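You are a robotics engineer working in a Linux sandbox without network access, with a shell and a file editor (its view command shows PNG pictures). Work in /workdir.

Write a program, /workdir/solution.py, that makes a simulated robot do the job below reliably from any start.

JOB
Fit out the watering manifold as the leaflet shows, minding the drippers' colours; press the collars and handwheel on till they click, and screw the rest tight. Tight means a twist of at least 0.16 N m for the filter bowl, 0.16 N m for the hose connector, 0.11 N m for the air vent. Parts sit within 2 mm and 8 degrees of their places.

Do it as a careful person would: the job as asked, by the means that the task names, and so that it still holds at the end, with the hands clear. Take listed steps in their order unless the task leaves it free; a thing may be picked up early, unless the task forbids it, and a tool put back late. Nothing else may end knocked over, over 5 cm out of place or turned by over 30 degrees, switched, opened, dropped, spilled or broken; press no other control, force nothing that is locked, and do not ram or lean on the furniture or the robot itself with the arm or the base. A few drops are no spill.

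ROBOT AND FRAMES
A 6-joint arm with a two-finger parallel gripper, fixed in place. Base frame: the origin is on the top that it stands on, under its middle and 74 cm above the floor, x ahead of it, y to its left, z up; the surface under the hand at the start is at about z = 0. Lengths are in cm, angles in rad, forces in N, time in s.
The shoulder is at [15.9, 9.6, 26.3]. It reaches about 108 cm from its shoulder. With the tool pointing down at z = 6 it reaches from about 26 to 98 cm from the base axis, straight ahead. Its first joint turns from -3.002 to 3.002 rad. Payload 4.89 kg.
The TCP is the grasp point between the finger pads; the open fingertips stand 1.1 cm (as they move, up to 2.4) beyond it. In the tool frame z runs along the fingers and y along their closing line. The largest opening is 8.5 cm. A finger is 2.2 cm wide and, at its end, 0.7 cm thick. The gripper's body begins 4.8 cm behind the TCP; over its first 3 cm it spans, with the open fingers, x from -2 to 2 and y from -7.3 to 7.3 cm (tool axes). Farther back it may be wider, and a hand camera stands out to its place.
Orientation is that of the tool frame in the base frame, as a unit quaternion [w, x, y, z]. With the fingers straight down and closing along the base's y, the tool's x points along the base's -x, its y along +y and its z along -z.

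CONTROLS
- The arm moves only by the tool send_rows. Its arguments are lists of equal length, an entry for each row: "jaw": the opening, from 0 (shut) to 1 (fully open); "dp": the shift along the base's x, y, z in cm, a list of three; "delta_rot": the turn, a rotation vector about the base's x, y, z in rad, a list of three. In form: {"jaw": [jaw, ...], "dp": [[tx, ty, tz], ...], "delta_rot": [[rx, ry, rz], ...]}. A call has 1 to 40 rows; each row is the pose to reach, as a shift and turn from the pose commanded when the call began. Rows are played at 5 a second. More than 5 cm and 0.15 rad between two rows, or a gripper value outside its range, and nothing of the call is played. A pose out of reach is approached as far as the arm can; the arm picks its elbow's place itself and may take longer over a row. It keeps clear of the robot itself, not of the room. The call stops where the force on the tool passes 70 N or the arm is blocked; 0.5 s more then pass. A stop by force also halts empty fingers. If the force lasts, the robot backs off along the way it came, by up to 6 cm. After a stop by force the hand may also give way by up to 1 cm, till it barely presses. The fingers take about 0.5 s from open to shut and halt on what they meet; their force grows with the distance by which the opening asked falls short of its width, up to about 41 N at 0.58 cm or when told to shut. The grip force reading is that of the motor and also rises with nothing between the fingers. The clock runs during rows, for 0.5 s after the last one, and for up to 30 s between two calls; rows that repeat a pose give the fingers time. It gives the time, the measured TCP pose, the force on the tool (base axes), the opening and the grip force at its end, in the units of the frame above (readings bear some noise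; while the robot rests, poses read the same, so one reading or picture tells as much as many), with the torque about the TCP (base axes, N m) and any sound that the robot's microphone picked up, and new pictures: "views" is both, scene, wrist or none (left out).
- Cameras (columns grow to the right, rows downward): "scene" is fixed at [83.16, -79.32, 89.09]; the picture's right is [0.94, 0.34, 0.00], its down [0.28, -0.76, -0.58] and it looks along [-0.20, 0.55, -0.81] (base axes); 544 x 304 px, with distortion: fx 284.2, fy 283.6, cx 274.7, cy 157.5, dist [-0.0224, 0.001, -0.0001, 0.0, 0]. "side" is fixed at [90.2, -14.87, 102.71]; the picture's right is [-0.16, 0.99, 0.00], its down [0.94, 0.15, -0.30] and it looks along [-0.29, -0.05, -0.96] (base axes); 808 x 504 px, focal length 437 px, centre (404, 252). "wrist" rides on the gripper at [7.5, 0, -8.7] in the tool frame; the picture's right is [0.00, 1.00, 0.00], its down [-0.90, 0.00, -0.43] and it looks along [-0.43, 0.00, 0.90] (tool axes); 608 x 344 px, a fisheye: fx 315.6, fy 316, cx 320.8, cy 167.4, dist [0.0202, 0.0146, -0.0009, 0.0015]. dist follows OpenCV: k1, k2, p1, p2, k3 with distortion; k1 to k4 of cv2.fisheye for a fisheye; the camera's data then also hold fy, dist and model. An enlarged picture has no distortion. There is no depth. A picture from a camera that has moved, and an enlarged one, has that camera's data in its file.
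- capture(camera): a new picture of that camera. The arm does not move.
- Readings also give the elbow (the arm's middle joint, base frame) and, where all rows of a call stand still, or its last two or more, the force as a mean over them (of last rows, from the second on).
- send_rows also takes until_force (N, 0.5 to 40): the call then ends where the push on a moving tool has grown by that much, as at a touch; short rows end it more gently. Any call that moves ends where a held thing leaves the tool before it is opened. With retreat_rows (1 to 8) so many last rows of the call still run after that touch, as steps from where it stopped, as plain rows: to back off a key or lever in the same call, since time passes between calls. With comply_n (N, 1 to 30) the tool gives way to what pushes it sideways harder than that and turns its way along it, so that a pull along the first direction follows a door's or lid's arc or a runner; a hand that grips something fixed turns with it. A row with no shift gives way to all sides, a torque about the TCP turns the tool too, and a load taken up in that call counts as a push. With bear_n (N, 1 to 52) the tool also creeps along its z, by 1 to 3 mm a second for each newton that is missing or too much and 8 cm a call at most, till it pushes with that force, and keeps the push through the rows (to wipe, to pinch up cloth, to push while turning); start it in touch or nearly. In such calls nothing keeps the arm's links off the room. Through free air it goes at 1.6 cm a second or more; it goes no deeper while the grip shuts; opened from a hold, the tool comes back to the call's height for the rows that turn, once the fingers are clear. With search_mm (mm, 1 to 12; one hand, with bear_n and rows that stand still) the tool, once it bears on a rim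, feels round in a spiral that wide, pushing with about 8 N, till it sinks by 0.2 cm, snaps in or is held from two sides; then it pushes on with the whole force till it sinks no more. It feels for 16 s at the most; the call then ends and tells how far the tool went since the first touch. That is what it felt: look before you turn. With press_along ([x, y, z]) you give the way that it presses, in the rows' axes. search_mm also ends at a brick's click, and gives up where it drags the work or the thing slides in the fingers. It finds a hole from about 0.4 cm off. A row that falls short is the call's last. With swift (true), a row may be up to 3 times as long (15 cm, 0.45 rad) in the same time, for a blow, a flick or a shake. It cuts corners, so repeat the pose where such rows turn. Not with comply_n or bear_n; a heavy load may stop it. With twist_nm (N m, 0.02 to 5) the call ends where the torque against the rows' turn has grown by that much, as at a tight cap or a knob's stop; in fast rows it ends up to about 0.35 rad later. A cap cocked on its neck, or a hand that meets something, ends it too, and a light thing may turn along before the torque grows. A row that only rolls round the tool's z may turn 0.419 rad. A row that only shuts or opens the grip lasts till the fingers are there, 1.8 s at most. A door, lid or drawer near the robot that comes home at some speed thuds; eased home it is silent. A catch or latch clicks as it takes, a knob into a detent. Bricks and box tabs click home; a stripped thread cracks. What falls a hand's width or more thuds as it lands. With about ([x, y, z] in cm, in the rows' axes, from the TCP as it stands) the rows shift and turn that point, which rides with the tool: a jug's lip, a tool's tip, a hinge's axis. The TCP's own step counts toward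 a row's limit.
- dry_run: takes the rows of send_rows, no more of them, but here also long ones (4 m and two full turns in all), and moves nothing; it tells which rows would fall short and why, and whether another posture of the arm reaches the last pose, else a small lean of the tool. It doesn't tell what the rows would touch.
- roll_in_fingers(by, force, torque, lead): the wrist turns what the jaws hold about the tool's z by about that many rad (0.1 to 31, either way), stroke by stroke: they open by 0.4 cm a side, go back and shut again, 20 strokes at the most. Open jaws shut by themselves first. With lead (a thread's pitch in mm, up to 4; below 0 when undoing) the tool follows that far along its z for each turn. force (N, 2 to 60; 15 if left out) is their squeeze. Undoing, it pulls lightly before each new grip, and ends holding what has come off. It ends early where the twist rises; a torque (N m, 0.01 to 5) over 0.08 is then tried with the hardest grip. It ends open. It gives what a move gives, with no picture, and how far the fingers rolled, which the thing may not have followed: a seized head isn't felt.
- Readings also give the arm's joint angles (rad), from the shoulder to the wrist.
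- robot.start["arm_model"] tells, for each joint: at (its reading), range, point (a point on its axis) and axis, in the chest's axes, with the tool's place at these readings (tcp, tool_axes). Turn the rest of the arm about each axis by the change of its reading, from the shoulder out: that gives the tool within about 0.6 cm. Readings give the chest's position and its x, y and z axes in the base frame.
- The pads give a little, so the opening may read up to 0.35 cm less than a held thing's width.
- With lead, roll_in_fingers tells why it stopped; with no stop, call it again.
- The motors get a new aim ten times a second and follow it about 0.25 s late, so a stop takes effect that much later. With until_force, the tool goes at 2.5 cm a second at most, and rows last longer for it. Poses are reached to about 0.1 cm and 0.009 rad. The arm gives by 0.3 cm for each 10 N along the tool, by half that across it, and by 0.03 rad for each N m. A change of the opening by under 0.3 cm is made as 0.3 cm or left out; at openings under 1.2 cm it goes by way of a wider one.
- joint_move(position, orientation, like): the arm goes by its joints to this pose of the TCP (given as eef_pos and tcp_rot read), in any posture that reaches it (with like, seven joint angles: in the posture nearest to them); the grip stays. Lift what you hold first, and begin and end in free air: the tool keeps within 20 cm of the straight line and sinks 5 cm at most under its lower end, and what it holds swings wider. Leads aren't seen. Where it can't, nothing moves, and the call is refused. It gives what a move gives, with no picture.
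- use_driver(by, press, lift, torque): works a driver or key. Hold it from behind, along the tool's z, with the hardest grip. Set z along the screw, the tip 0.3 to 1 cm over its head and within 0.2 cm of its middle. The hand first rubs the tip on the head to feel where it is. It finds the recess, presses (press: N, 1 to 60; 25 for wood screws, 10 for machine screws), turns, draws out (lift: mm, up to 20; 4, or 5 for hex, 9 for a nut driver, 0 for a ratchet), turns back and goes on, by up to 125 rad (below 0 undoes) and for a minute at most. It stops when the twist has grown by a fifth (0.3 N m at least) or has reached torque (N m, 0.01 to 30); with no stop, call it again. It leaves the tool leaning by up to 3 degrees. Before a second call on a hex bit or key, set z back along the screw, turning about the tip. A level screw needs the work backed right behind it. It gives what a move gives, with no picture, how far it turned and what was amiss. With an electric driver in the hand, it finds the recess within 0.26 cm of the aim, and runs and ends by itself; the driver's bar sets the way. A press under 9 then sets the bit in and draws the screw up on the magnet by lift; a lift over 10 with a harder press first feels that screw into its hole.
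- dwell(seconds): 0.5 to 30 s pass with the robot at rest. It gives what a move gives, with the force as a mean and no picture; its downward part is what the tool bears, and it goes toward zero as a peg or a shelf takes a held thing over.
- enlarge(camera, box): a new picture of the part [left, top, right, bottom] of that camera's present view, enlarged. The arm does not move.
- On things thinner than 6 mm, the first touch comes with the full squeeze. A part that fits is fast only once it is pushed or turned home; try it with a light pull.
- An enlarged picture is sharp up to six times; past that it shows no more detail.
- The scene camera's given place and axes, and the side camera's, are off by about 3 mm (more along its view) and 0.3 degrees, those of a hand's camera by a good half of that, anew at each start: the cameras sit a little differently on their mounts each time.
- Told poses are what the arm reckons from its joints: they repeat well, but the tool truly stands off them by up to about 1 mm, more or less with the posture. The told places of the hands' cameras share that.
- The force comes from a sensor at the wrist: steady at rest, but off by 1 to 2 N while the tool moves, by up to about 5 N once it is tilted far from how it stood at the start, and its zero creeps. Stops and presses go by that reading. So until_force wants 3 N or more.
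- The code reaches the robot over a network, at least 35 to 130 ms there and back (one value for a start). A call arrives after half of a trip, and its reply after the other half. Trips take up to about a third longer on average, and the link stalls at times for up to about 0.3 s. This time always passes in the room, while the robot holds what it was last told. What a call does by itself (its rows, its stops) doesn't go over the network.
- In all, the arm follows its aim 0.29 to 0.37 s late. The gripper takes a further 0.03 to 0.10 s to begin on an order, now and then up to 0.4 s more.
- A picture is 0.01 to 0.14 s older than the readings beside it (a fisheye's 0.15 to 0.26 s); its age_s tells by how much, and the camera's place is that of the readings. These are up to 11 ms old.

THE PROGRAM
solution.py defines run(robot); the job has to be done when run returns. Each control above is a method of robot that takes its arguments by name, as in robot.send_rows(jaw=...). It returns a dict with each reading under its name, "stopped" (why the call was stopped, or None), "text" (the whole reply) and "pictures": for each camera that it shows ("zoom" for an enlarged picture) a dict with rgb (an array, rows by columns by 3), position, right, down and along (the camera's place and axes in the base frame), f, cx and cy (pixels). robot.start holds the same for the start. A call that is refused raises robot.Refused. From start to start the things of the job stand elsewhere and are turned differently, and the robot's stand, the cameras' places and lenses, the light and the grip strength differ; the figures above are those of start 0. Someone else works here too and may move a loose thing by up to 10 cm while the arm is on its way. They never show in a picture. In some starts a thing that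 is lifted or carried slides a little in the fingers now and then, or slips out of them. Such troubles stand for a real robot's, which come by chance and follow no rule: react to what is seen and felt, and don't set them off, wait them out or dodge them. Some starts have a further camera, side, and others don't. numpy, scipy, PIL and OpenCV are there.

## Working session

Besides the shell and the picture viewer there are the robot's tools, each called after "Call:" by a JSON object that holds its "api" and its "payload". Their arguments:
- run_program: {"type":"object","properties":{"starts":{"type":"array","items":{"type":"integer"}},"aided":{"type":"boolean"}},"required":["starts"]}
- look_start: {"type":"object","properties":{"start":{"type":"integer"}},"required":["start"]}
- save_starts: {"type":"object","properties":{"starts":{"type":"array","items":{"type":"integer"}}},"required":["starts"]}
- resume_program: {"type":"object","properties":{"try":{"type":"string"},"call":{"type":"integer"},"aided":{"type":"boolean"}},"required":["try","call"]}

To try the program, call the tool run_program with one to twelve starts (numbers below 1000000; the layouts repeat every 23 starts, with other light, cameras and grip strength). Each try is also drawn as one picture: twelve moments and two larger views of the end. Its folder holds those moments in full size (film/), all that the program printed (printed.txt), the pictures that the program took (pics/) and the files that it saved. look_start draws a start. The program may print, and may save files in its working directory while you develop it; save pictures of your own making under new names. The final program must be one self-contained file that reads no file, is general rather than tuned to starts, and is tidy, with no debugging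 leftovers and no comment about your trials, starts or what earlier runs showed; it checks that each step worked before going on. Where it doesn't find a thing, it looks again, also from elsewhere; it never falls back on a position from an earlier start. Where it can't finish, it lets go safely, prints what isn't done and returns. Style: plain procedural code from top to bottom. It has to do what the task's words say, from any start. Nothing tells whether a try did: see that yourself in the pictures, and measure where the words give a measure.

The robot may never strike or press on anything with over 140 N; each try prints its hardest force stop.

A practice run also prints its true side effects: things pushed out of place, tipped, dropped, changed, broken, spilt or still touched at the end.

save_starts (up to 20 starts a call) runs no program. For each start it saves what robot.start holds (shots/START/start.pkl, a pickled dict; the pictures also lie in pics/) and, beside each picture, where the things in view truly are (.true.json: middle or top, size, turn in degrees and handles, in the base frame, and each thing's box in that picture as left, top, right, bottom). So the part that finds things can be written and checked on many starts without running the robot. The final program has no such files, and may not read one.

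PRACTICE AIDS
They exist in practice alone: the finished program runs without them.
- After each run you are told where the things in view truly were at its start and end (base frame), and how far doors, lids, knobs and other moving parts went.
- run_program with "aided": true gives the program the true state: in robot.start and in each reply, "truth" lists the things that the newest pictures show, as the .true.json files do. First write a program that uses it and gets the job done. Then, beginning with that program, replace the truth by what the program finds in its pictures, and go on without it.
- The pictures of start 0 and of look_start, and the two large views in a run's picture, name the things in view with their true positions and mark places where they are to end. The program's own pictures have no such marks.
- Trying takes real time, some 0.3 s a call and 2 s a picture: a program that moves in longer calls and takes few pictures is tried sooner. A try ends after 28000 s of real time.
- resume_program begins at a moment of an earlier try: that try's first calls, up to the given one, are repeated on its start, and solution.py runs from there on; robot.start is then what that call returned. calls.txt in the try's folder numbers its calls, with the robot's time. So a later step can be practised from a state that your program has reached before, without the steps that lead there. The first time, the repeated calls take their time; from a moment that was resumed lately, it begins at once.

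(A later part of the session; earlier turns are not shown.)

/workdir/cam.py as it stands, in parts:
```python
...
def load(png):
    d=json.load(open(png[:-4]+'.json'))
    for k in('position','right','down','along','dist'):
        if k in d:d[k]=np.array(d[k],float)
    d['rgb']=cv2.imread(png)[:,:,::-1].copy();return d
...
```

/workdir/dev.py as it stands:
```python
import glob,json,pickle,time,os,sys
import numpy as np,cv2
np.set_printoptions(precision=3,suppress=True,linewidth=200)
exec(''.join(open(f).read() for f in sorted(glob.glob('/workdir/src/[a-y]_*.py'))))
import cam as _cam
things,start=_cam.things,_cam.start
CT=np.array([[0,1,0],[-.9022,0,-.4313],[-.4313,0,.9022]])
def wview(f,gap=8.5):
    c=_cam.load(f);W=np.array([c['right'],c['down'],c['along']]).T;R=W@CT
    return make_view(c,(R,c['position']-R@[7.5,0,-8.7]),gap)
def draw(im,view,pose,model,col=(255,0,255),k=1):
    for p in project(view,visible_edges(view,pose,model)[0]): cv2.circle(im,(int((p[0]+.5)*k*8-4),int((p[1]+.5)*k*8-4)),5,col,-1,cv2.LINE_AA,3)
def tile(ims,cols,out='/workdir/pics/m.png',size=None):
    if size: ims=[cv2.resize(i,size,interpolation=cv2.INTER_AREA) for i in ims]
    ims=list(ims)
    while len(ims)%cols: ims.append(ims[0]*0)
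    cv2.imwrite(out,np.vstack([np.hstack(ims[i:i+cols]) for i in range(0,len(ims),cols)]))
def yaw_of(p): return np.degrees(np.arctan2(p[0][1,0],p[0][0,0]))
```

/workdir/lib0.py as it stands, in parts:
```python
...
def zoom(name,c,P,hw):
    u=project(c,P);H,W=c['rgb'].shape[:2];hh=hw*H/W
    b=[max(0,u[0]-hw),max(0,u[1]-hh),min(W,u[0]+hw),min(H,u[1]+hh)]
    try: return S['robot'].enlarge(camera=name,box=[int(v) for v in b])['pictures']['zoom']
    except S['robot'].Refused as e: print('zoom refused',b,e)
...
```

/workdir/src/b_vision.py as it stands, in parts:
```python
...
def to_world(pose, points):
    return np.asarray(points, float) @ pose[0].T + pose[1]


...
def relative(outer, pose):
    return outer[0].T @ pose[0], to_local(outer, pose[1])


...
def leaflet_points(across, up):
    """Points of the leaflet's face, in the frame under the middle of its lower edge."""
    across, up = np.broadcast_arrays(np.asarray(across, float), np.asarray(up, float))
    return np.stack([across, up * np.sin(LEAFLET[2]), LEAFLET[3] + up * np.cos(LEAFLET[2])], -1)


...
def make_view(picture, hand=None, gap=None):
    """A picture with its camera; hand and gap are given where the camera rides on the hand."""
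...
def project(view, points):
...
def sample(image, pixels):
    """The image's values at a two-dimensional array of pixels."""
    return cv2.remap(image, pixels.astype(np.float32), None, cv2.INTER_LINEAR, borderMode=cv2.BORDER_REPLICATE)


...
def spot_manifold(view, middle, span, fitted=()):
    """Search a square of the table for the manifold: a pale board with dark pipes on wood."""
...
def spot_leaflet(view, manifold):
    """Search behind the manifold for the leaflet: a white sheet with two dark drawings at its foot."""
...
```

```bash
cd /workdir && cat cam.py mont.py t1.py && ls runs runs/010_start4 runs/010_start4/pics && cat runs/010_start4/printed.txt | cut -c1-260 | tail -60; python3 -c "
import json
t=json.load(open('shots/4/pics/000_scene.true.json')) if __import__('os').path.exists('shots/4/pics/000_scene.true.json') else None
print(t)"; ls shots/4 shots/4/pics
```

```text
import numpy as np,cv2,json,pickle,glob
def load(png):
    d=json.load(open(png[:-4]+'.json'))
    for k in('position','right','down','along','dist'):
        if k in d:d[k]=np.array(d[k],float)
    d['rgb']=cv2.imread(png)[:,:,::-1].copy();return d
def project(c,P):
    P=np.asarray(P,float);q=(P-c['position'])@np.array([c['right'],c['down'],c['along']]).T
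    z=np.maximum(q[...,2],1e-3);x=q[...,0]/z;y=q[...,1]/z
    m=c.get('model')
    if m=='fisheye':
        k=c['dist'];r=np.hypot(x,y)+1e-12;t=np.arctan(r);t2=t*t
        s=t*(1+t2*(k[0]+t2*(k[1]+t2*(k[2]+t2*k[3]))))/r;x=x*s;y=y*s
    elif 'dist' in c:
        k=c['dist'];r2=x*x+y*y;s=1+r2*(k[0]+r2*(k[1]+r2*k[4]))
        x,y=x*s+2*k[2]*x*y+k[3]*(r2+2*x*x),y*s+k[2]*(r2+2*y*y)+2*k[3]*x*y
    return np.stack([c['f']*x+c['cx'],c.get('fy',c['f'])*y+c['cy']],-1)
def ray(c,uv):
    uv=np.asarray(uv,float).reshape(-1,1,2);K=np.array([[c['f'],0,c['cx']],[0,c.get('fy',c['f']),c['cy']],[0,0,1]])
    if c.get('model')=='fisheye': n=cv2.fisheye.undistortPoints(uv,K,np.array(c['dist'],float))
    else: n=cv2.undistortPoints(uv,K,np.array(c.get('dist',[0,0,0,0,0]),float))
    n=n.reshape(-1,2);d=n[:,:1]*c['right']+n[:,1:]*c['down']+c['along']
    return d/np.linalg.norm(d,axis=1)[:,None]
def onz(c,uv,z):
    d=ray(c,uv);return c['position']+d*((z-c['position'][2])/d[:,2])[:,None]
def tri(obs):
    A=np.zeros((3,3));b=np.zeros(3)
    for c,uv in obs:
        d=ray(c,uv)[0];M=np.eye(3)-np.outer(d,d);A+=M;b+=M@c['position']
    p=np.linalg.solve(A,b);return p,[np.round(project(c,p)-uv,1) for c,uv in obs]
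def things(s):
    th={}
    for f in glob.glob(f'/workdir/shots/{s}/pics/*.true.json'):
        for t in json.load(open(f))['things']: th[(t['name'],tuple(t['centre']))]=t
    return list(th.values())
def start(s): return pickle.load(open(f'/workdir/shots/{s}/start.pkl','rb'))
import sys,cv2,numpy as np
out=sys.argv[1];cols=int(sys.argv[2]);sc=float(sys.argv[3]);fs=sys.argv[4:]
ims=[cv2.imread(f) for f in fs]
h=max(i.shape[0] for i in ims);w=max(i.shape[1] for i in ims)
L=[]
for f,i in zip(fs,ims):
    c=np.zeros((h,w,3),np.uint8);c[:i.shape[0],:i.shape[1]]=i
    c=cv2.resize(c,None,fx=sc,fy=sc,interpolation=cv2.INTER_CUBIC if sc>1 else cv2.INTER_AREA)
    cv2.putText(c,f.split('/')[-1][:-4],(3,14),0,0.45,(0,255,255),1);L.append(c)
while len(L)%cols:L.append(L[0]*0)
cv2.imwrite(out,np.vstack([np.hstack(L[i:i+cols]) for i in range(0,len(L),cols)]))
from dev import *
for s in range(23):
    d=start(s);m=[t for t in things(s) if 'manif' in t['name']][0];o=f'{s} '
    for c in('scene','side'):
        v=make_view(d['pictures'][c]);t=time.time();p,q=spot_manifold(v,(45,0),60)
        o+=f"| {c} err {np.linalg.norm(p[1][:2]-m['centre'][:2]):.1f} {yaw_of(p)-m['yaw']:.0f} q {q:.2f} {time.time()-t:.1f}s wood {wood_tone(v).round()} "
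    print(o)
runs:
002_start1
004_start4
005_start12
006_start12
007_start12
008_start4
009_start12
010_start4

runs/010_start4:
calls.txt
film
film.png
pics
printed.txt
solution.py

runs/010_start4/pics:
000_scene.json
000_scene.png
000_side.json
000_side.png
000_wrist.json
000_wrist.png
003_zoom.json
003_zoom.png
012_zoom.json
012_zoom.png
027_zoom.json
027_zoom.png
036_wrist.json
036_wrist.png
037_zoom.json
037_zoom.png
042_wrist.json
042_wrist.png
043_zoom.json
043_zoom.png
057_wrist.json
057_wrist.png
059_zoom.json
059_zoom.png
068_wrist.json
068_wrist.png
069_zoom.json
069_zoom.png
076_wrist.json
076_wrist.png
077_zoom.json
077_zoom.png
091_wrist.json
091_wrist.png
092_zoom.json
092_zoom.png
097_wrist.json
097_wrist.png
098_zoom.json
098_zoom.png
touch 8.5 1.10 8.5 [57.99, -45.03, 1.1] F [-0.1, -0.1, 1.0] M [0.02, 0.02, 0.01] gap 8.51 0.1 {'stopped': "stopped in row 16: the force on the tool changed by as much as was asked; the commanded pose now lies on the row's line, as far along as the tool got", '
touch 5 2.09 14.0 [57.99, -45.08, 2.09] F [-0.6, -0.6, 0.9] M [0.1, -0.05, 0.01] gap 5.01 0.2 {'stopped': "stopped in row 12: the force on the tool changed by as much as was asked; the commanded pose now lies on the row's line, as far along as the tool got", '
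touch 2.8 2.36 19.4 [57.97, -44.99, 2.37] F [-0.8, 0.2, 0.4] M [-0.03, -0.11, 0.03] gap 2.8 0.0 {'stopped': "stopped in row 11: the force on the tool changed by as much as was asked; the commanded pose now lies on the row's line, as far along as the tool got",
touch 1.2 2.42 24.6 [58.02, -45.01, 2.43] F [-0.5, -0.7, 0.6] M [0.12, -0.07, 0.01] gap 1.2 0.0 {'stopped': "stopped in row 10: the force on the tool changed by as much as was asked; the commanded pose now lies on the row's line, as far along as the tool got",
touch 0 2.39 30.0 [57.99, -45.01, 2.38] F [-0.6, -0.1, 1.3] M [0.01, -0.08, 0.01] gap 0.0 38.9 {'stopped': "stopped in row 11: the force on the tool changed by as much as was asked; the commanded pose now lies on the row's line, as far along as the tool got", 
at dripper 43.5 [51.84, -0.43, 4.45] F [-0.6, -0.8, -0.1] M [0.11, -0.08, 0.01] gap 2.49 0.1 {}
gripped 45.5 [51.84, -0.42, 4.46] F [-0.3, -1.1, -0.1] M [0.17, -0.04, 0.01] gap 1.23 50.6 {'mean force': [-0.58, -1.03, -0.14]}
lifted 47.9 [51.83, -0.4, 5.89] F [-0.3, -0.8, -0.6] M [0.1, -0.04, 0.0] gap 1.23 50.4 {'mean force': [-0.22, -0.56, -0.32]}
ins 55.3 [60.43, -28.48, 8.61] F [-0.1, -0.1, 0.5] M [0.02, 0.01, 0.01] gap 1.23 50.8 {}
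ins 56.7 [60.41, -28.45, 8.41] F [-0.4, -0.5, 0.6] M [0.08, -0.05, 0.0] gap 1.23 50.6 {}
ins 58.0 [60.41, -28.45, 8.14] F [-0.5, -0.9, 0.2] M [0.13, -0.07, 0.01] gap 1.23 50.7 {}
ins 59.4 [60.42, -28.47, 7.93] F [-0.7, -0.9, -0.4] M [0.14, -0.1, 0.02] gap 1.23 50.8 {}
ins 60.8 [60.42, -28.46, 7.64] F [-1.0, -1.0, 0.4] M [0.16, -0.12, 0.02] gap 1.23 50.7 {}
ins 62.2 [60.43, -28.49, 7.44] F [-1.0, 0.4, 3.2] M [0.02, -0.06, 0.01] gap 1.23 50.5 {}
ins 63.5 [60.43, -28.49, 7.44] F [-2.4, 1.3, 7.4] M [0.05, -0.05, 0.02] gap 1.23 50.4 {}
ins 64.9 [60.44, -28.5, 7.44] F [-4.0, 2.3, 14.6] M [0.13, 0.1, 0.02] gap 1.23 50.8 {}
ins 66.3 [60.46, -28.51, 7.43] F [-5.0, 3.1, 19.3] M [0.12, 0.09, -0.01] gap 1.23 50.8 {}
open 68.5 [60.45, -28.51, 7.43] F [-0.7, 0.3, 0.0] M [-0.04, -0.1, 0.01] gap 2.6 0.0 {'mean force': [-0.56, 0.1, 0.15]}
collar 78.9 [51.13, -12.03, 2.71] F [-0.7, -1.2, -0.6] M [0.17, -0.08, 0.01] gap 0.0 41.0 {'mean force': [-0.6, -0.95, -0.64]}
on 88.8 [60.39, -28.49, 10.17] F [-0.7, -0.3, 1.0] M [0.07, -0.05, 0.0] gap 0.0 41.0 {'stopped': "stopped in row 5: the force on the tool changed by as much as was asked; the commanded pose now lies on the row's line, as far along as the tool got", 'stopped in
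press 90.2 [60.4, -28.49, 10.16] F [-1.2, 0.2, 4.4] M [0.09, -0.01, 0.0] gap 0.0 41.0 {}
press 91.5 [60.43, -28.52, 10.15] F [-2.7, 1.5, 11.8] M [0.06, 0.01, 0.0] gap 0.0 40.5 {}
press 92.9 [60.42, -28.52, 10.14] F [-3.7, 2.0, 17.1] M [0.13, 0.02, 0.0] gap 0.0 40.7 {}
press 94.3 [60.46, -28.51, 10.18] F [-4.3, 2.5, 23.1] M [0.17, 0.07, 0.0] gap 0.0 40.2 {}
press 95.6 [60.41, -28.5, 10.19] F [-6.3, 3.7, 31.9] M [0.19, 0.04, 0.03] gap 0.0 41.3 {}
press 97.0 [60.51, -28.56, 10.15] F [-4.1, 3.2, 34.2] M [0.18, 0.08, 0.01] gap 0.0 40.7 {}
press 98.4 [60.57, -28.63, 10.17] F [-3.5, 2.8, 40.2] M [0.12, 0.01, 0.0] gap 0.0 40.1 {}
press 99.7 [60.58, -28.68, 10.17] F [-4.1, 2.7, 44.8] M [0.17, -0.03, 0.01] gap 0.0 40.9 {}
press 101.1 [60.62, -28.68, 10.17] F [-4.0, 2.9, 49.2] M [0.1, 0.0, 0.01] gap 0.0 40.6 {}
open 105.3 [60.44, -28.53, 10.27] F [-0.3, -0.6, -0.1] M [0.09, -0.03, 0.0] gap 4.0 0.0 {'mean force': [-0.13, -0.55, -0.26]}
push 111.5 [59.4, -23.13, 2.65] F [-1.6, 0.3, -0.2] M [0.02, -0.15, -0.01] gap 0.0 40.4 {'stopped': "stopped in row 8: the force on the tool changed by as much as was asked; the commanded pose now lies on the row's line, as far along as the tool got", 'stopped
{'time_s': 0.0, 'things': [{'name': 'watering manifold', 'centre': [70.7, -32.3, 3.4], 'size': [27.0, 14.8, 6.8], 'yaw': -39.0, 'tilt': 0, 'foot_top_z': [0.0, 6.8], 'box': [239, 164, 346, 248]}, {'name': 'blue dripper', 'centre': [51.9, -0.4, 2.7], 'size': [1.7, 1.7, 4.2], 'yaw': -32.0, 'tilt': 0, 'foot_top_z': [0.6, 4.8], 'box': [252, 123, 257, 132]}, {'name': 'yellow dripper', 'centre': [48.3, 1.9, 2.7], 'size': [1.7, 1.7, 4.2], 'yaw': -32.0, 'tilt': 0, 'foot_top_z': [0.6, 4.8], 'box': [245, 118, 250, 128]}, {'name': 'red dripper', 'centre': [44.8, 4.1, 2.7], 'size': [1.7, 1.7, 4.2], 'yaw': -32.0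, 'tilt': 0, 'foot_top_z': [0.6, 4.8], 'box': [237, 113, 242, 123]}, {'name': 'red dripper', 'centre': [47.1, 7.8, 2.7], 'size': [1.7, 1.7, 4.2], 'yaw': -32.0, 'tilt': 0, 'foot_top_z': [0.6, 4.8], 'box': [246, 109, 251, 118]}, {'name': 'blue dripper', 'centre': [54.2, 3.3, 2.7], 'size': [1.7, 1.7, 4.2], 'yaw': -32.0, 'tilt': 0, 'foot_top_z': [0.6, 4.8], 'box': [262, 118, 267, 128]}, {'name': 'yellow dripper', 'centre': [50.7, 5.6, 2.7], 'size': [1.7, 1.7, 4.2], 'yaw': -32.0, 'tilt': 0, 'foot_top_z': [0.6, 4.8], 'box': [254, 113, 259, 123]}, {'name': 'filter seal', 'centre': [80.5, -50.9, 0.4], 'size': [3.8, 3.6, 0.8], 'yaw': -64.0, 'tilt': 0, 'foot_top_z': [0.0, 0.8], 'box': [307, 258, 325, 275]}, {'name': 'filter screen', 'centre': [93.3, -34.7, 2.5], 'size': [2.4, 2.3, 5.0], 'yaw': -41.0, 'tilt': 0, 'foot_top_z': [0.0, 5.0], 'box': [371, 207, 384, 229]}, {'name': 'locking collar', 'centre': [36.4, -14.5, 0.8], 'size': [2.8, 2.7, 1.6], 'yaw': -53.0, 'tilt': 0, 'foot_top_z': [0.0, 1.6], 'box': [192, 144, 202, 153]}, {'name': 'locking collar', 'centre': [42.2, -21.7, 0.8], 'size': [2.8, 2.7, 1.6], 'yaw': -38.0, 'tilt': 0, 'foot_top_z': [0.0, 1.6], 'box': [200, 160, 210, 169]}, {'name': 'locking collar', 'centre': [47.2, -25.9, 0.8], 'size': [2.8, 2.7, 1.6], 'yaw': -65.0, 'tilt': 0, 'foot_top_z': [0.0, 1.6], 'box': [211, 170, 221, 180]}, {'name': 'locking collar', 'centre': [39.4, -6.1, 0.8], 'size': [2.8, 2.7, 1.6], 'yaw': -80.0, 'tilt': 0, 'foot_top_z': [0.0, 1.6], 'box': [211, 133, 220, 141]}, {'name': 'locking collar', 'centre': [51.1, -12.0, 0.8], 'size': [2.8, 2.7, 1.6], 'yaw': -56.0, 'tilt': 0, 'foot_top_z': [0.0, 1.6], 'box': [238, 147, 247, 155]}, {'name': 'locking collar', 'centre': [46.0, -15.4, 0.8], 'size': [2.8, 2.7, 1.6], 'yaw': -11.0, 'tilt': 0, 'foot_top_z':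 [0.0, 1.6], 'box': [220, 150, 229, 159]}, {'name': 'filter bowl', 'centre': [98.0, -40.8, 3.9], 'size': [5.2, 5.2, 7.8], 'yaw': -79.0, 'tilt': 0, 'foot_top_z': [0.0, 7.8], 'box': [384, 217, 413, 256]}]}
shots/4:
pics
start.pkl

shots/4/pics:
000_scene.json
000_scene.png
000_scene.true.json
000_side.json
000_side.png
000_side.true.json
000_wrist.json
000_wrist.png
000_wrist.true.json
```

View /workdir/start0/pics/000_side.png

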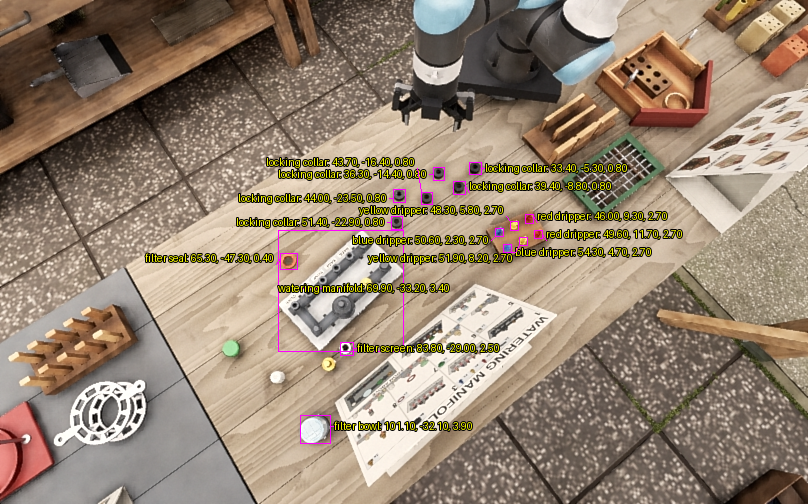

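```bash
cd /workdir && cat > t2.py <<'E'
from dev import *
ims=[]
for s in range(23):
    d=start(s);o=f'{s} '
    for c in('scene','side'):
        if c not in d['pictures']: continue
        v=make_view(d['pictures'][c]);p,q=spot_manifold(v,(45,0),60);t=time.time()
        l,ql=spot_leaflet(v,p);r=relative(p,l)
        o+=f"| {c} man {p[1][:2].round(1)} {yaw_of(p):.0f} leaf {r[1].round(1)} {yaw_of(r):.1f} q {ql:.2f} {time.time()-t:.1f}s "
    print(o)
E
python3 t2.py
```

```text
0 | scene man [ 69.8 -32.9] -37 leaf [-2.  20.3  0. ] -2.4 q 0.63 0.1s | side man [ 70.1 -33. ] -37 leaf [-2.2 20.  -0. ] -3.4 q 0.68 0.2s 
1 | scene man [32.4  1.5] -63 leaf [-14.9  17.5   0.1] 10.1 q 0.84 0.1s | side man [32.1  1.6] -63 leaf [-14.8  17.9   0.1] 10.9 q 0.69 0.2s 
2 | scene man [ 69.9 -33.7] -53 leaf [-0.3 20.8  0.1] 6.6 q 0.67 0.1s | side man [ 69.8 -33. ] -53 leaf [-0.5 20.8  0.2] 6.4 q 0.71 0.2s 
3 | scene man [ 69.2 -27.3] -25 leaf [ 2.8 14.5  0.1] -24.3 q 0.86 0.1s | side man [ 68.6 -27.2] -25 leaf [ 3.  15.   0.1] -22.8 q 0.60 0.2s 
4 | scene man [ 70.6 -31.7] -39 leaf [-6.3 18.5  0.3] -4.4 q 0.84 0.1s | side man [ 70.9 -32.2] -39 leaf [-6.6 18.8  0. ] -4.3 q 0.75 0.2s 
5 | scene man [70.  25.2] 10 leaf [-1.5 12.5 -0. ] -6.6 q 0.80 0.1s | side man [70. 25.] 9 leaf [-1.9 12.9 -0.1] -6.1 q 0.78 0.2s 
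6 | scene man [ 68.5 -31.2] -16 leaf [ 7.7 15.6  0.1] -27.0 q 0.78 0.1s | side man [ 68.2 -30.3] -17 leaf [ 7.8 15.8  0.2] -26.5 q 0.70 0.2s 
7 | scene man [ 68.1 -33.8] -51 leaf [-9.1 20.5  0.1] -1.5 q 0.72 0.1s | side man [ 67.6 -34.2] -51 leaf [-9.2 21.2  0.2] -1.7 q 0.80 0.2s 
8 | scene man [34.1  8.7] -62 leaf [-14.   13.1   0.2] 13.7 q 0.72 0.1s | side man [33.8  8.6] -62 leaf [-14.8  14.    0.1] 12.3 q 0.44 0.2s 
9 | scene man [ 70.  -27.5] -27 leaf [ 2.8 13.4  0.1] -15.7 q 0.71 0.1s | side man [ 69.3 -27.1] -27 leaf [ 3.  13.9  0.2] -15.7 q 0.90 0.2s 
10 | scene man [33.4  8.2] -55 leaf [ 0.7 15.6  0. ] 15.7 q 0.60 0.1s | side man [34.   7.2] -55 leaf [ 0.1 15.6 -0. ] 15.7 q 0.75 0.2s 
11 | scene man [39.6  8.4] -41 leaf [-12.3  14.2  -0. ] -8.9 q 0.71 0.1s | side man [39.   8.6] -41 leaf [-12.2  14.9   0.1] -8.9 q 0.62 0.1s 
12 | scene man [34.9  9.6] -46 leaf [-5.  14.3 -0. ] -3.6 q 0.56 0.1s | side man [35.1  9.8] -46 leaf [-4.9 13.8 -0. ] -1.2 q 0.63 0.2s 
13 | scene man [ 66.7 -30.6] -31 leaf [ 0.7 17.4  0. ] -17.8 q 0.76 0.1s | side man [ 66.5 -30.4] -32 leaf [ 0.4 18.   0.2] -17.8 q 0.77 0.2s 
14 | scene man [ 70.9 -26.5] -37 leaf [-10.2  13.5   0.1] -7.6 q 0.71 0.1s | side man [ 70.6 -25.8] -38 leaf [-10.6  13.8   0.1] -7.0 q 0.65 0.1s 
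15 | scene man [32.3 -1.7] -89 leaf [-3.2 14.3 -0.1] -3.0 q 0.76 0.1s | side man [32.1 -2.7] -90 leaf [-3.3 14.3 -0. ] -3.0 q 0.64 0.1s 
16 | scene man [ 72.5 -26.2] -48 leaf [-0.3 14.1 -0. ] 5.9 q 0.75 0.1s | side man [ 72.5 -26.5] -48 leaf [-0.1 14.5  0.3] 6.4 q 0.75 0.1s 
17 | scene man [ 68.8 -27.6] -69 leaf [-13.5  14.9   0.2] 24.2 q 0.64 0.1s | side man [ 68.9 -27.9] -70 leaf [-13.9  14.8  -0. ] 23.9 q 0.65 0.1s 
18 | scene man [36.8  4.9] -50 leaf [-4.  16.1  0. ] 6.4 q 0.57 0.1s | side man [36.5  5.4] -50 leaf [-3.6 15.7 -0.1] 5.6 q 0.68 0.2s 
19 | scene man [32.7 11.1] -61 leaf [-5.6 15.5 -0.1] 19.9 q 0.78 0.1s | side man [ 70.1 -45.5] 146 leaf [ 5.2  6.3 -0. ] -11.1 q 0.33 0.1s 
20 | scene man [ 72.4 -29.1] -55 leaf [-1.5 14.   0.2] 9.5 q 0.72 0.1s | side man [ 72.2 -28.6] -55 leaf [-1.6 13.9 -0.1] 9.3 q 0.79 0.2s 
21 | scene man [31.8 13.5] -31 leaf [ 2.9 12.  -0. ] -15.7 q 0.80 0.1s | side man [33.1 12.1] -31 leaf [ 3.9 11.6  0.1] -16.1 q 0.71 0.2s 
22 | scene man [35.3  9.3] -42 leaf [-1.2 14.2  0. ] -3.9 q 0.64 0.1s | side man [35.   9.7] -42 leaf [ 2.1 11.   0. ] -23.8 q 0.24 0.2s 
```

```bash
cd /workdir && ls -la pics runs/004_start4/pics | head -80
```

```text
pics:
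total 27928
drwxr-xr-x 2 agent agent    4096 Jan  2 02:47 .
drwxr-xr-x 7 agent agent    4096 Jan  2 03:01 ..
-rw-r--r-- 1 agent agent  876787 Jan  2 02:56 m.png
-rw-r--r-- 1 agent agent  724539 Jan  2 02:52 m2.png
-rw-r--r-- 1 agent agent 3765135 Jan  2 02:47 m3.png
-rw-r--r-- 1 agent agent 4167823 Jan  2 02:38 ov_scene0.png
-rw-r--r-- 1 agent agent 3789594 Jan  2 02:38 ov_scene1.png
-rw-r--r-- 1 agent agent 4164557 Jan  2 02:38 ov_side0.png
-rw-r--r-- 1 agent agent 3916812 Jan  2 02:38 ov_side1.png
-rw-r--r-- 1 agent agent 3781655 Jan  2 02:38 ov_wrist0.png
-rw-r--r-- 1 agent agent 3379858 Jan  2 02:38 ov_wrist1.png

runs/004_start4/pics:
total 3616
drwxr-xr-x 2 agent agent   4096 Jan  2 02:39 .
drwxr-xr-x 4 agent agent   4096 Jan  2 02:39 ..
-rw-r--r-- 1 agent agent    268 Jan  1  1970 000_scene.json
-rw-r--r-- 1 agent agent 298102 Jan  1  1970 000_scene.png
-rw-r--r-- 1 agent agent    196 Jan  1  1970 000_side.json
-rw-r--r-- 1 agent agent 717742 Jan  1  1970 000_side.png
-rw-r--r-- 1 agent agent    270 Jan  1  1970 000_wrist.json
-rw-r--r-- 1 agent agent 340503 Jan  1  1970 000_wrist.png
-rw-r--r-- 1 agent agent    193 Jan  1  1970 001_zoom.json
-rw-r--r-- 1 agent agent 311815 Jan  1  1970 001_zoom.png
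-rw-r--r-- 1 agent agent    194 Jan  1  1970 002_zoom.json
-rw-r--r-- 1 agent agent 290906 Jan  1  1970 002_zoom.png
-rw-r--r-- 1 agent agent    195 Jan  1  1970 003_zoom.json
-rw-r--r-- 1 agent agent 286302 Jan  1  1970 003_zoom.png
-rw-r--r-- 1 agent agent    192 Jan  1  1970 004_zoom.json
-rw-r--r-- 1 agent agent 284939 Jan  1  1970 004_zoom.png
-rw-r--r-- 1 agent agent    194 Jan  1  1970 005_zoom.json
-rw-r--r-- 1 agent agent 278637 Jan  1  1970 005_zoom.png
-rw-r--r-- 1 agent agent    193 Jan  1  1970 006_zoom.json
-rw-r--r-- 1 agent agent 277911 Jan  1  1970 006_zoom.png
-rw-r--r-- 1 agent agent    193 Jan  1  1970 007_zoom.json
-rw-r--r-- 1 agent agent 271567 Jan  1  1970 007_zoom.png
-rw-r--r-- 1 agent agent    194 Jan  1  1970 008_zoom.json
-rw-r--r-- 1 agent agent 264549 Jan  1  1970 008_zoom.png
```

```bash
cd /workdir && mkdir -p exp && cat > exp/leaf.py <<'E'
def run(robot):
    out=[]
    v=make_view(robot.start['pictures']['scene']);p,q=spot_manifold(v,(45,0),60);l,ql=spot_leaflet(v,p)
    for c in ('scene','side'):
        if c not in robot.start['pictures']: print('no',c); continue
        v=make_view(robot.start['pictures'][c])
        px=project(v,to_world(l,leaflet_points((-21,21,21,-21),(0,0,29.7,29.7))))
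        lo=np.maximum(px.min(0)-3,0);hi=np.minimum(px.max(0)+3,v.size)
        robot.enlarge(camera=c,box=[int(x) for x in (*lo,*hi)])
    print(p[1],l[1],q,ql)
    np.savez('leaf.npz',R=l[0],p=l[1])
E
cat src/a_head.py src/b_vision.py exp/leaf.py > solution.py
```

```text
(no output)
```

Call:
{"api": "run_program", "payload": {"starts": [2301,4602,705,6908,9211,1164]}}

```text
start 2301: the program ran to its end; ended at 1 s after 2 calls; force stops 0; side effects: none; picture: runs/011_start2301/film.png
truly, at the start (base frame, cm): watering manifold middle [31.9, 1.1, 3.4], turned -63.0 degrees; blue dripper middle [17.1, 36.4, 2.7], turned -54.0 degrees; yellow dripper middle [14.6, 39.8, 2.7], turned -54.0 degrees; red dripper middle [12.1, 43.2, 2.7], turned -54.0 degrees; red dripper middle [15.7, 45.8, 2.7], turned -54.0 degrees; blue dripper middle [20.6, 39.1, 2.7], turned -54.0 degrees; yellow dripper middle [18.1, 42.4, 2.7], turned -54.0 degrees; filter seal middle [46.6, -12.8, 0.4], turned -30.0 degrees; filter screen middle [55.0, -11.9, 2.5], turned -19.0 degrees; locking collar middle [-0.6, 21.5, 0.8], turned -63.0 degrees; locking collar middle [4.5, 28.4, 0.8], turned -56.0 degrees; locking collar middle [22.6, 22.2, 0.8], turned -22.0 degrees; locking collar middle [4.4, 38.4, 0.8], turned -63.0 degrees; locking collar middle [13.3, 20.1, 0.8], turned -17.0 degrees; locking collar middle [11.7, 32.3, 0.8], turned -58.0 degrees; filter bowl middle [65.4, 3.3, 3.9], turned -35.0 degrees
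truly, at the end (base frame, cm): watering manifold middle [31.9, 1.1, 3.4], turned -63.0 degrees; blue dripper middle [17.1, 36.4, 2.7], turned -54.0 degrees; yellow dripper middle [14.6, 39.8, 2.7], turned -54.0 degrees; red dripper middle [12.1, 43.2, 2.7], turned -54.0 degrees; red dripper middle [15.7, 45.8, 2.7], turned -54.0 degrees; blue dripper middle [20.6, 39.1, 2.7], turned -54.0 degrees; yellow dripper middle [18.1, 42.4, 2.7], turned -54.0 degrees; filter seal middle [46.6, -12.8, 0.4], turned -30.0 degrees; filter screen middle [55.0, -11.9, 2.5], turned -19.0 degrees; locking collar middle [-0.6, 21.5, 0.8], turned -63.0 degrees; locking collar middle [4.5, 28.4, 0.8], turned -56.0 degrees; locking collar middle [22.6, 22.2, 0.8], turned -22.0 degrees; locking collar middle [4.4, 38.4, 0.8], turned -63.0 degrees; locking collar middle [13.3, 20.1, 0.8], turned -17.0 degrees; locking collar middle [11.7, 32.3, 0.8], turned -58.0 degrees; filter bowl middle [65.4, 3.3, 3.9], turned -35.0 degrees
[3.09433140e+01 4.66134634e-01 9.80701352e-03] [ 4.34034066e+01  2.11312557e+01 -4.86459548e-04] 0.4838381532630527 0.3135462146756222

start 4602: the program ran to its end; ended at 1 s after 2 calls; force stops 0; side effects: none; picture: runs/011_start4602/film.png
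truly, at the start (base frame, cm): watering manifold middle [69.4, -33.3, 3.4], turned -53.0 degrees; blue dripper middle [68.1, -1.6, 2.7], turned -55.0 degrees; yellow dripper middle [65.7, 1.9, 2.7], turned -55.0 degrees; red dripper middle [63.3, 5.3, 2.7], turned -55.0 degrees; red dripper middle [66.9, 7.8, 2.7], turned -55.0 degrees; blue dripper middle [71.7, 1.0, 2.7], turned -55.0 degrees; yellow dripper middle [69.3, 4.4, 2.7], turned -55.0 degrees; filter seal middle [80.6, -48.3, 0.4], turned -38.0 degrees; filter screen middle [85.0, -26.9, 2.5], turned -45.0 degrees; locking collar middle [32.8, -12.2, 0.8], turned -53.0 degrees; locking collar middle [54.9, -9.2, 0.8], turned -65.0 degrees; locking collar middle [53.2, -16.4, 0.8], turned -44.0 degrees; locking collar middle [39.3, -9.5, 0.8], turned -76.0 degrees; locking collar middle [46.1, -1.6, 0.8], turned -50.0 degrees; locking collar middle [48.0, -7.8, 0.8], turned -81.0 degrees; filter bowl middle [95.7, -41.6, 3.9], turned -56.0 degrees
truly, at the end (base frame, cm): watering manifold middle [69.4, -33.3, 3.4], turned -53.0 degrees; blue dripper middle [68.1, -1.6, 2.7], turned -55.0 degrees; yellow dripper middle [65.7, 1.9, 2.7], turned -55.0 degrees; red dripper middle [63.3, 5.3, 2.7], turned -55.0 degrees; red dripper middle [66.9, 7.8, 2.7], turned -55.0 degrees; blue dripper middle [71.7, 1.0, 2.7], turned -55.0 degrees; yellow dripper middle [69.3, 4.4, 2.7], turned -55.0 degrees; filter seal middle [80.6, -48.3, 0.4], turned -38.0 degrees; filter screen middle [85.0, -26.9, 2.5], turned -45.0 degrees; locking collar middle [32.8, -12.2, 0.8], turned -53.0 degrees; locking collar middle [54.9, -9.2, 0.8], turned -65.0 degrees; locking collar middle [53.2, -16.4, 0.8], turned -44.0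 degrees; locking collar middle [39.3, -9.5, 0.8], turned -76.0 degrees; locking collar middle [46.1, -1.6, 0.8], turned -50.0 degrees; locking collar middle [48.0, -7.8, 0.8], turned -81.0 degrees; filter bowl middle [95.7, -41.6, 3.9], turned -56.0 degrees
[ 6.90111794e+01 -3.35835636e+01 -1.12710663e-02] [ 8.52755492e+01 -2.09835501e+01 -1.39458244e-02] 0.49913284672661634 0.8803140414368235

start 705: the program ran to its end; ended at 1 s after 2 calls; force stops 0; side effects: none; picture: runs/011_start705/film.png
truly, at the start (base frame, cm): watering manifold middle [32.2, -2.1, 3.4], turned -90.0 degrees; blue dripper middle [37.8, 31.8, 2.7], turned -102.0 degrees; yellow dripper middle [38.6, 35.9, 2.7], turned -102.0 degrees; red dripper middle [39.5, 40.0, 2.7], turned -102.0 degrees; red dripper middle [43.8, 39.1, 2.7], turned -102.0 degrees; blue dripper middle [42.1, 30.9, 2.7], turned -102.0 degrees; yellow dripper middle [43.0, 35.0, 2.7], turned -102.0 degrees; filter seal middle [18.1, -11.5, 0.4], turned -61.0 degrees; filter screen middle [40.7, -20.4, 2.5], turned -92.0 degrees; locking collar middle [19.4, 43.3, 0.8], turned -70.0 degrees; locking collar middle [11.9, 26.7, 0.8], turned -86.0 degrees; locking collar middle [22.0, 19.9, 0.8], turned -75.0 degrees; locking collar middle [26.2, 44.1, 0.8], turned -81.0 degrees; locking collar middle [17.0, 23.6, 0.8], turned -86.0 degrees; locking collar middle [28.7, 21.1, 0.8], turned -68.0 degrees; filter bowl middle [37.8, -32.1, 3.9], turned -118.0 degrees
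truly, at the end (base frame, cm): watering manifold middle [32.2, -2.1, 3.4], turned -90.0 degrees; blue dripper middle [37.8, 31.8, 2.7], turned -102.0 degrees; yellow dripper middle [38.6, 35.9, 2.7], turned -102.0 degrees; red dripper middle [39.5, 40.0, 2.7], turned -102.0 degrees; red dripper middle [43.8, 39.1, 2.7], turned -102.0 degrees; blue dripper middle [42.1, 30.9, 2.7], turned -102.0 degrees; yellow dripper middle [43.0, 35.0, 2.7], turned -102.0 degrees; filter seal middle [18.1, -11.5, 0.4], turned -61.0 degrees; filter screen middle [40.7, -20.4, 2.5], turned -92.0 degrees; locking collar middle [19.4, 43.3, 0.8], turned -70.0 degrees; locking collar middle [11.9, 26.7, 0.8], turned -86.0 degrees; locking collar middle [22.0, 19.9, 0.8], turned -75.0 degrees; locking collar middle [26.2, 44.1, 0.8], turned -81.0 degrees; locking collar middle [17.0, 23.6, 0.8], turned -86.0 degrees; locking collar middle [28.7, 21.1, 0.8], turned -68.0 degrees; filter bowl middle [37.8, -32.1, 3.9], turned -118.0 degrees
[ 3.20301567e+01 -2.16531252e+00  1.96894286e-03] [ 4.70719062e+01 -6.51132274e-03  8.69778495e-03] 0.4900564972403129 0.6265338988885794

start 6908: the program ran to its end; ended at 1 s after 2 calls; force stops 0; side effects: none; picture: runs/011_start6908/film.png
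truly, at the start (base frame, cm): watering manifold middle [34.0, 8.6, 3.4], turned -62.0 degrees; blue dripper middle [15.2, 35.1, 2.7], turned -34.0 degrees; yellow dripper middle [11.8, 37.4, 2.7], turned -34.0 degrees; red dripper middle [8.3, 39.7, 2.7], turned -34.0 degrees; red dripper middle [10.7, 43.4, 2.7], turned -34.0 degrees; blue dripper middle [17.7, 38.7, 2.7], turned -34.0 degrees; yellow dripper middle [14.2, 41.1, 2.7], turned -34.0 degrees; filter seal middle [45.8, -11.1, 0.4], turned -21.0 degrees; filter screen middle [59.0, 4.2, 2.5], turned -36.0 degrees; locking collar middle [-4.8, 25.5, 0.8], turned -74.0 degrees; locking collar middle [3.7, 21.0, 0.8], turned -35.0 degrees; locking collar middle [13.0, 15.5, 0.8], turned -6.0 degrees; locking collar middle [3.4, 35.0, 0.8], turned -31.0 degrees; locking collar middle [18.4, 22.2, 0.8], turned -53.0 degrees; locking collar middle [27.1, 31.5, 0.8], turned -45.0 degrees; filter bowl middle [62.9, 9.4, 3.9], turned -57.0 degrees
truly, at the end (base frame, cm): watering manifold middle [34.0, 8.6, 3.4], turned -62.0 degrees; blue dripper middle [15.2, 35.1, 2.7], turned -34.0 degrees; yellow dripper middle [11.8, 37.4, 2.7], turned -34.0 degrees; red dripper middle [8.3, 39.7, 2.7], turned -34.0 degrees; red dripper middle [10.7, 43.4, 2.7], turned -34.0 degrees; blue dripper middle [17.7, 38.7, 2.7], turned -34.0 degrees; yellow dripper middle [14.2, 41.1, 2.7], turned -34.0 degrees; filter seal middle [45.8, -11.1, 0.4], turned -21.0 degrees; filter screen middle [59.0, 4.2, 2.5], turned -36.0 degrees; locking collar middle [-4.8, 25.5, 0.8], turned -74.0 degrees; locking collar middle [3.7, 21.0, 0.8], turned -35.0 degrees; locking collar middle [13.0, 15.5, 0.8], turned -6.0 degrees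; locking collar middle [3.4, 35.0, 0.8], turned -31.0 degrees; locking collar middle [18.4, 22.2, 0.8], turned -53.0 degrees; locking collar middle [27.1, 31.5, 0.8], turned -45.0 degrees; filter bowl middle [62.9, 9.4, 3.9], turned -57.0 degrees
[ 3.38217247e+01  8.06237689e+00 -1.46631932e-03] [38.51248498 27.18192414  0.25720416] 0.48053125855997064 0.7714652027296045

start 9211: the program ran to its end; ended at 1 s after 2 calls; force stops 0; side effects: none; picture: runs/011_start9211/film.png
truly, at the start (base frame, cm): watering manifold middle [39.0, 8.8, 3.4], turned -41.0 degrees; blue dripper middle [19.7, 32.3, 2.7], turned -43.0 degrees; yellow dripper middle [16.6, 35.2, 2.7], turned -43.0 degrees; red dripper middle [13.6, 38.1, 2.7], turned -43.0 degrees; red dripper middle [16.6, 41.3, 2.7], turned -43.0 degrees; blue dripper middle [22.7, 35.6, 2.7], turned -43.0 degrees; yellow dripper middle [19.6, 38.4, 2.7], turned -43.0 degrees; filter seal middle [32.2, -15.3, 0.4], turned -59.0 degrees; filter screen middle [58.0, 8.7, 2.5], turned -9.0 degrees; locking collar middle [0.7, 17.7, 0.8], turned -19.0 degrees; locking collar middle [4.5, 26.5, 0.8], turned -69.0 degrees; locking collar middle [19.1, 16.8, 0.8], turned -34.0 degrees; locking collar middle [5.0, 39.1, 0.8], turned -23.0 degrees; locking collar middle [7.2, 32.6, 0.8], turned -55.0 degrees; locking collar middle [27.8, 23.2, 0.8], turned -79.0 degrees; filter bowl middle [66.8, 2.6, 3.9], turned -37.0 degrees
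truly, at the end (base frame, cm): watering manifold middle [39.0, 8.8, 3.4], turned -41.0 degrees; blue dripper middle [19.7, 32.3, 2.7], turned -43.0 degrees; yellow dripper middle [16.6, 35.2, 2.7], turned -43.0 degrees; red dripper middle [13.6, 38.1, 2.7], turned -43.0 degrees; red dripper middle [16.6, 41.3, 2.7], turned -43.0 degrees; blue dripper middle [22.7, 35.6, 2.7], turned -43.0 degrees; yellow dripper middle [19.6, 38.4, 2.7], turned -43.0 degrees; filter seal middle [32.2, -15.3, 0.4], turned -59.0 degrees; filter screen middle [58.0, 8.7, 2.5], turned -9.0 degrees; locking collar middle [0.7, 17.7, 0.8], turned -19.0 degrees; locking collar middle [4.5, 26.5, 0.8], turned -69.0 degrees; locking collar middle [19.1, 16.8, 0.8], turned -34.0 degrees; locking collar middle [5.0, 39.1, 0.8], turned -23.0 degrees; locking collar middle [7.2, 32.6, 0.8], turned -55.0 degrees; locking collar middle [27.8, 23.2, 0.8], turned -79.0 degrees; filter bowl middle [66.8, 2.6, 3.9], turned -37.0 degrees
[3.87685752e+01 8.99865071e+00 2.05951799e-03] [38.76716709 27.60099045 -0.04962696] 0.4869390532459891 0.6901896720875734

start 1164: the program ran to its end; ended at 1 s after 2 calls; force stops 0; side effects: none; picture: runs/011_start1164/film.png
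truly, at the start (base frame, cm): watering manifold middle [71.2, -25.7, 3.4], turned -38.0 degrees; blue dripper middle [50.9, -2.4, 2.7], turned -58.0 degrees; yellow dripper middle [48.6, 1.2, 2.7], turned -58.0 degrees; red dripper middle [46.4, 4.7, 2.7], turned -58.0 degrees; red dripper middle [50.1, 7.1, 2.7], turned -58.0 degrees; blue dripper middle [54.6, 0.0, 2.7], turned -58.0 degrees; yellow dripper middle [52.3, 3.5, 2.7], turned -58.0 degrees; filter seal middle [82.4, -52.2, 0.4], turned -73.0 degrees; filter screen middle [91.8, -27.9, 2.5], turned -39.0 degrees; locking collar middle [28.9, -10.0, 0.8], turned -42.0 degrees; locking collar middle [37.7, -21.2, 0.8], turned -74.0 degrees; locking collar middle [43.5, -30.4, 0.8], turned -6.0 degrees; locking collar middle [37.1, -7.9, 0.8], turned -25.0 degrees; locking collar middle [50.6, -13.0, 0.8], turned -31.0 degrees; locking collar middle [47.0, -22.0, 0.8], turned -37.0 degrees; filter bowl middle [100.6, -35.1, 3.9], turned -17.0 degrees
truly, at the end (base frame, cm): watering manifold middle [71.2, -25.7, 3.4], turned -38.0 degrees; blue dripper middle [50.9, -2.4, 2.7], turned -58.0 degrees; yellow dripper middle [48.6, 1.2, 2.7], turned -58.0 degrees; red dripper middle [46.4, 4.7, 2.7], turned -58.0 degrees; red dripper middle [50.1, 7.1, 2.7], turned -58.0 degrees; blue dripper middle [54.6, 0.0, 2.7], turned -58.0 degrees; yellow dripper middle [52.3, 3.5, 2.7], turned -58.0 degrees; filter seal middle [82.4, -52.2, 0.4], turned -73.0 degrees; filter screen middle [91.8, -27.9, 2.5], turned -39.0 degrees; locking collar middle [28.9, -10.0, 0.8], turned -42.0 degrees; locking collar middle [37.7, -21.2, 0.8], turned -74.0 degrees; locking collar middle [43.5, -30.4, 0.8], turned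 -6.0 degrees; locking collar middle [37.1, -7.9, 0.8], turned -25.0 degrees; locking collar middle [50.6, -13.0, 0.8], turned -31.0 degrees; locking collar middle [47.0, -22.0, 0.8], turned -37.0 degrees; filter bowl middle [100.6, -35.1, 3.9], turned -17.0 degrees
[ 7.14293465e+01 -2.52040210e+01  3.22566783e-03] [ 7.15410124e+01 -7.93359832e+00  1.53481449e-02] 0.48358797503551115 0.7530068844376218
```

```bash
cd /workdir && cat > t3.py <<'E'
from dev import *
ims=[]
for d in sorted(glob.glob('runs/011_*')):
    z=np.load(d+'/leaf.npz') if os.path.exists(d+'/leaf.npz') else np.load(glob.glob(d+'/**/leaf.npz',recursive=True)[0])
    l=(z['R'],z['p'])
    best=None
    for f in sorted(glob.glob(d+'/pics/*zoom.png')):
        v=make_view(_cam.load(f))
        X,Y=np.meshgrid(np.arange(-22,22,.07),np.arange(30.5,-1,-.07))
        px=project(v,to_world(l,leaflet_points(X,Y)))
        im=sample(v.rgb,px)[:,:,::-1]
        a=cv2.contourArea(px[[0,0,-1,-1],[0,-1,-1,0]].astype(np.float32))
        if best is None or a>best[0]: best=(a,im)
    ims.append(best[1])
tile(ims,3)
E
python3 t3.py
```

```text
Traceback (most recent call last):
  File "/workdir/t3.py", line 8, in <module>
    v=make_view(_cam.load(f))
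                ^^^^
NameError: name '_cam' is not defined
```

View /workdir/pics/m.png

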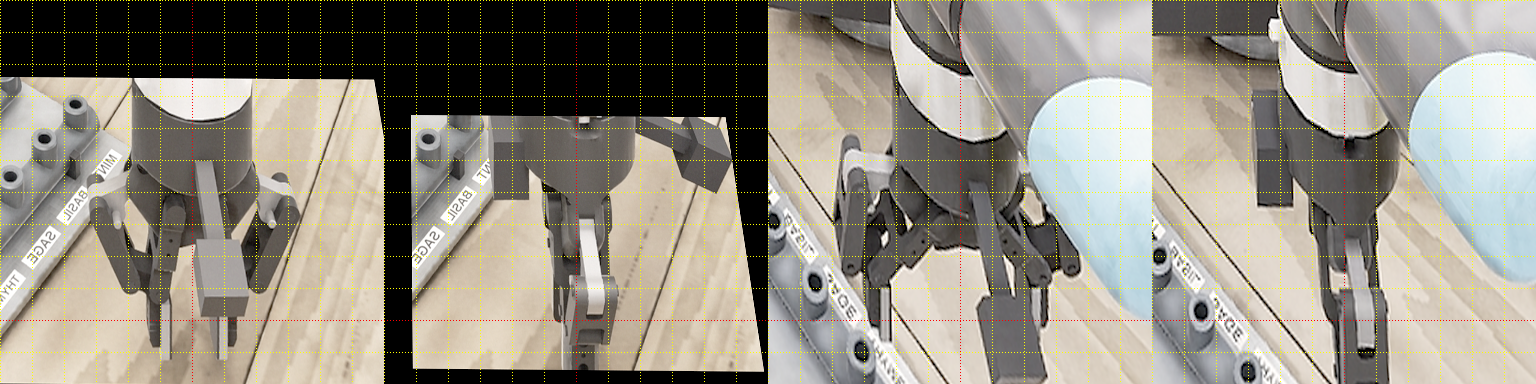

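```bash
cd /workdir && sed -i 's/import cam as _cam/import cam as _cam\nload=_cam.load/' dev.py && sed -i 's/_cam.load/load/' t3.py && python3 t3.py && echo ok
```

```text
ok
```

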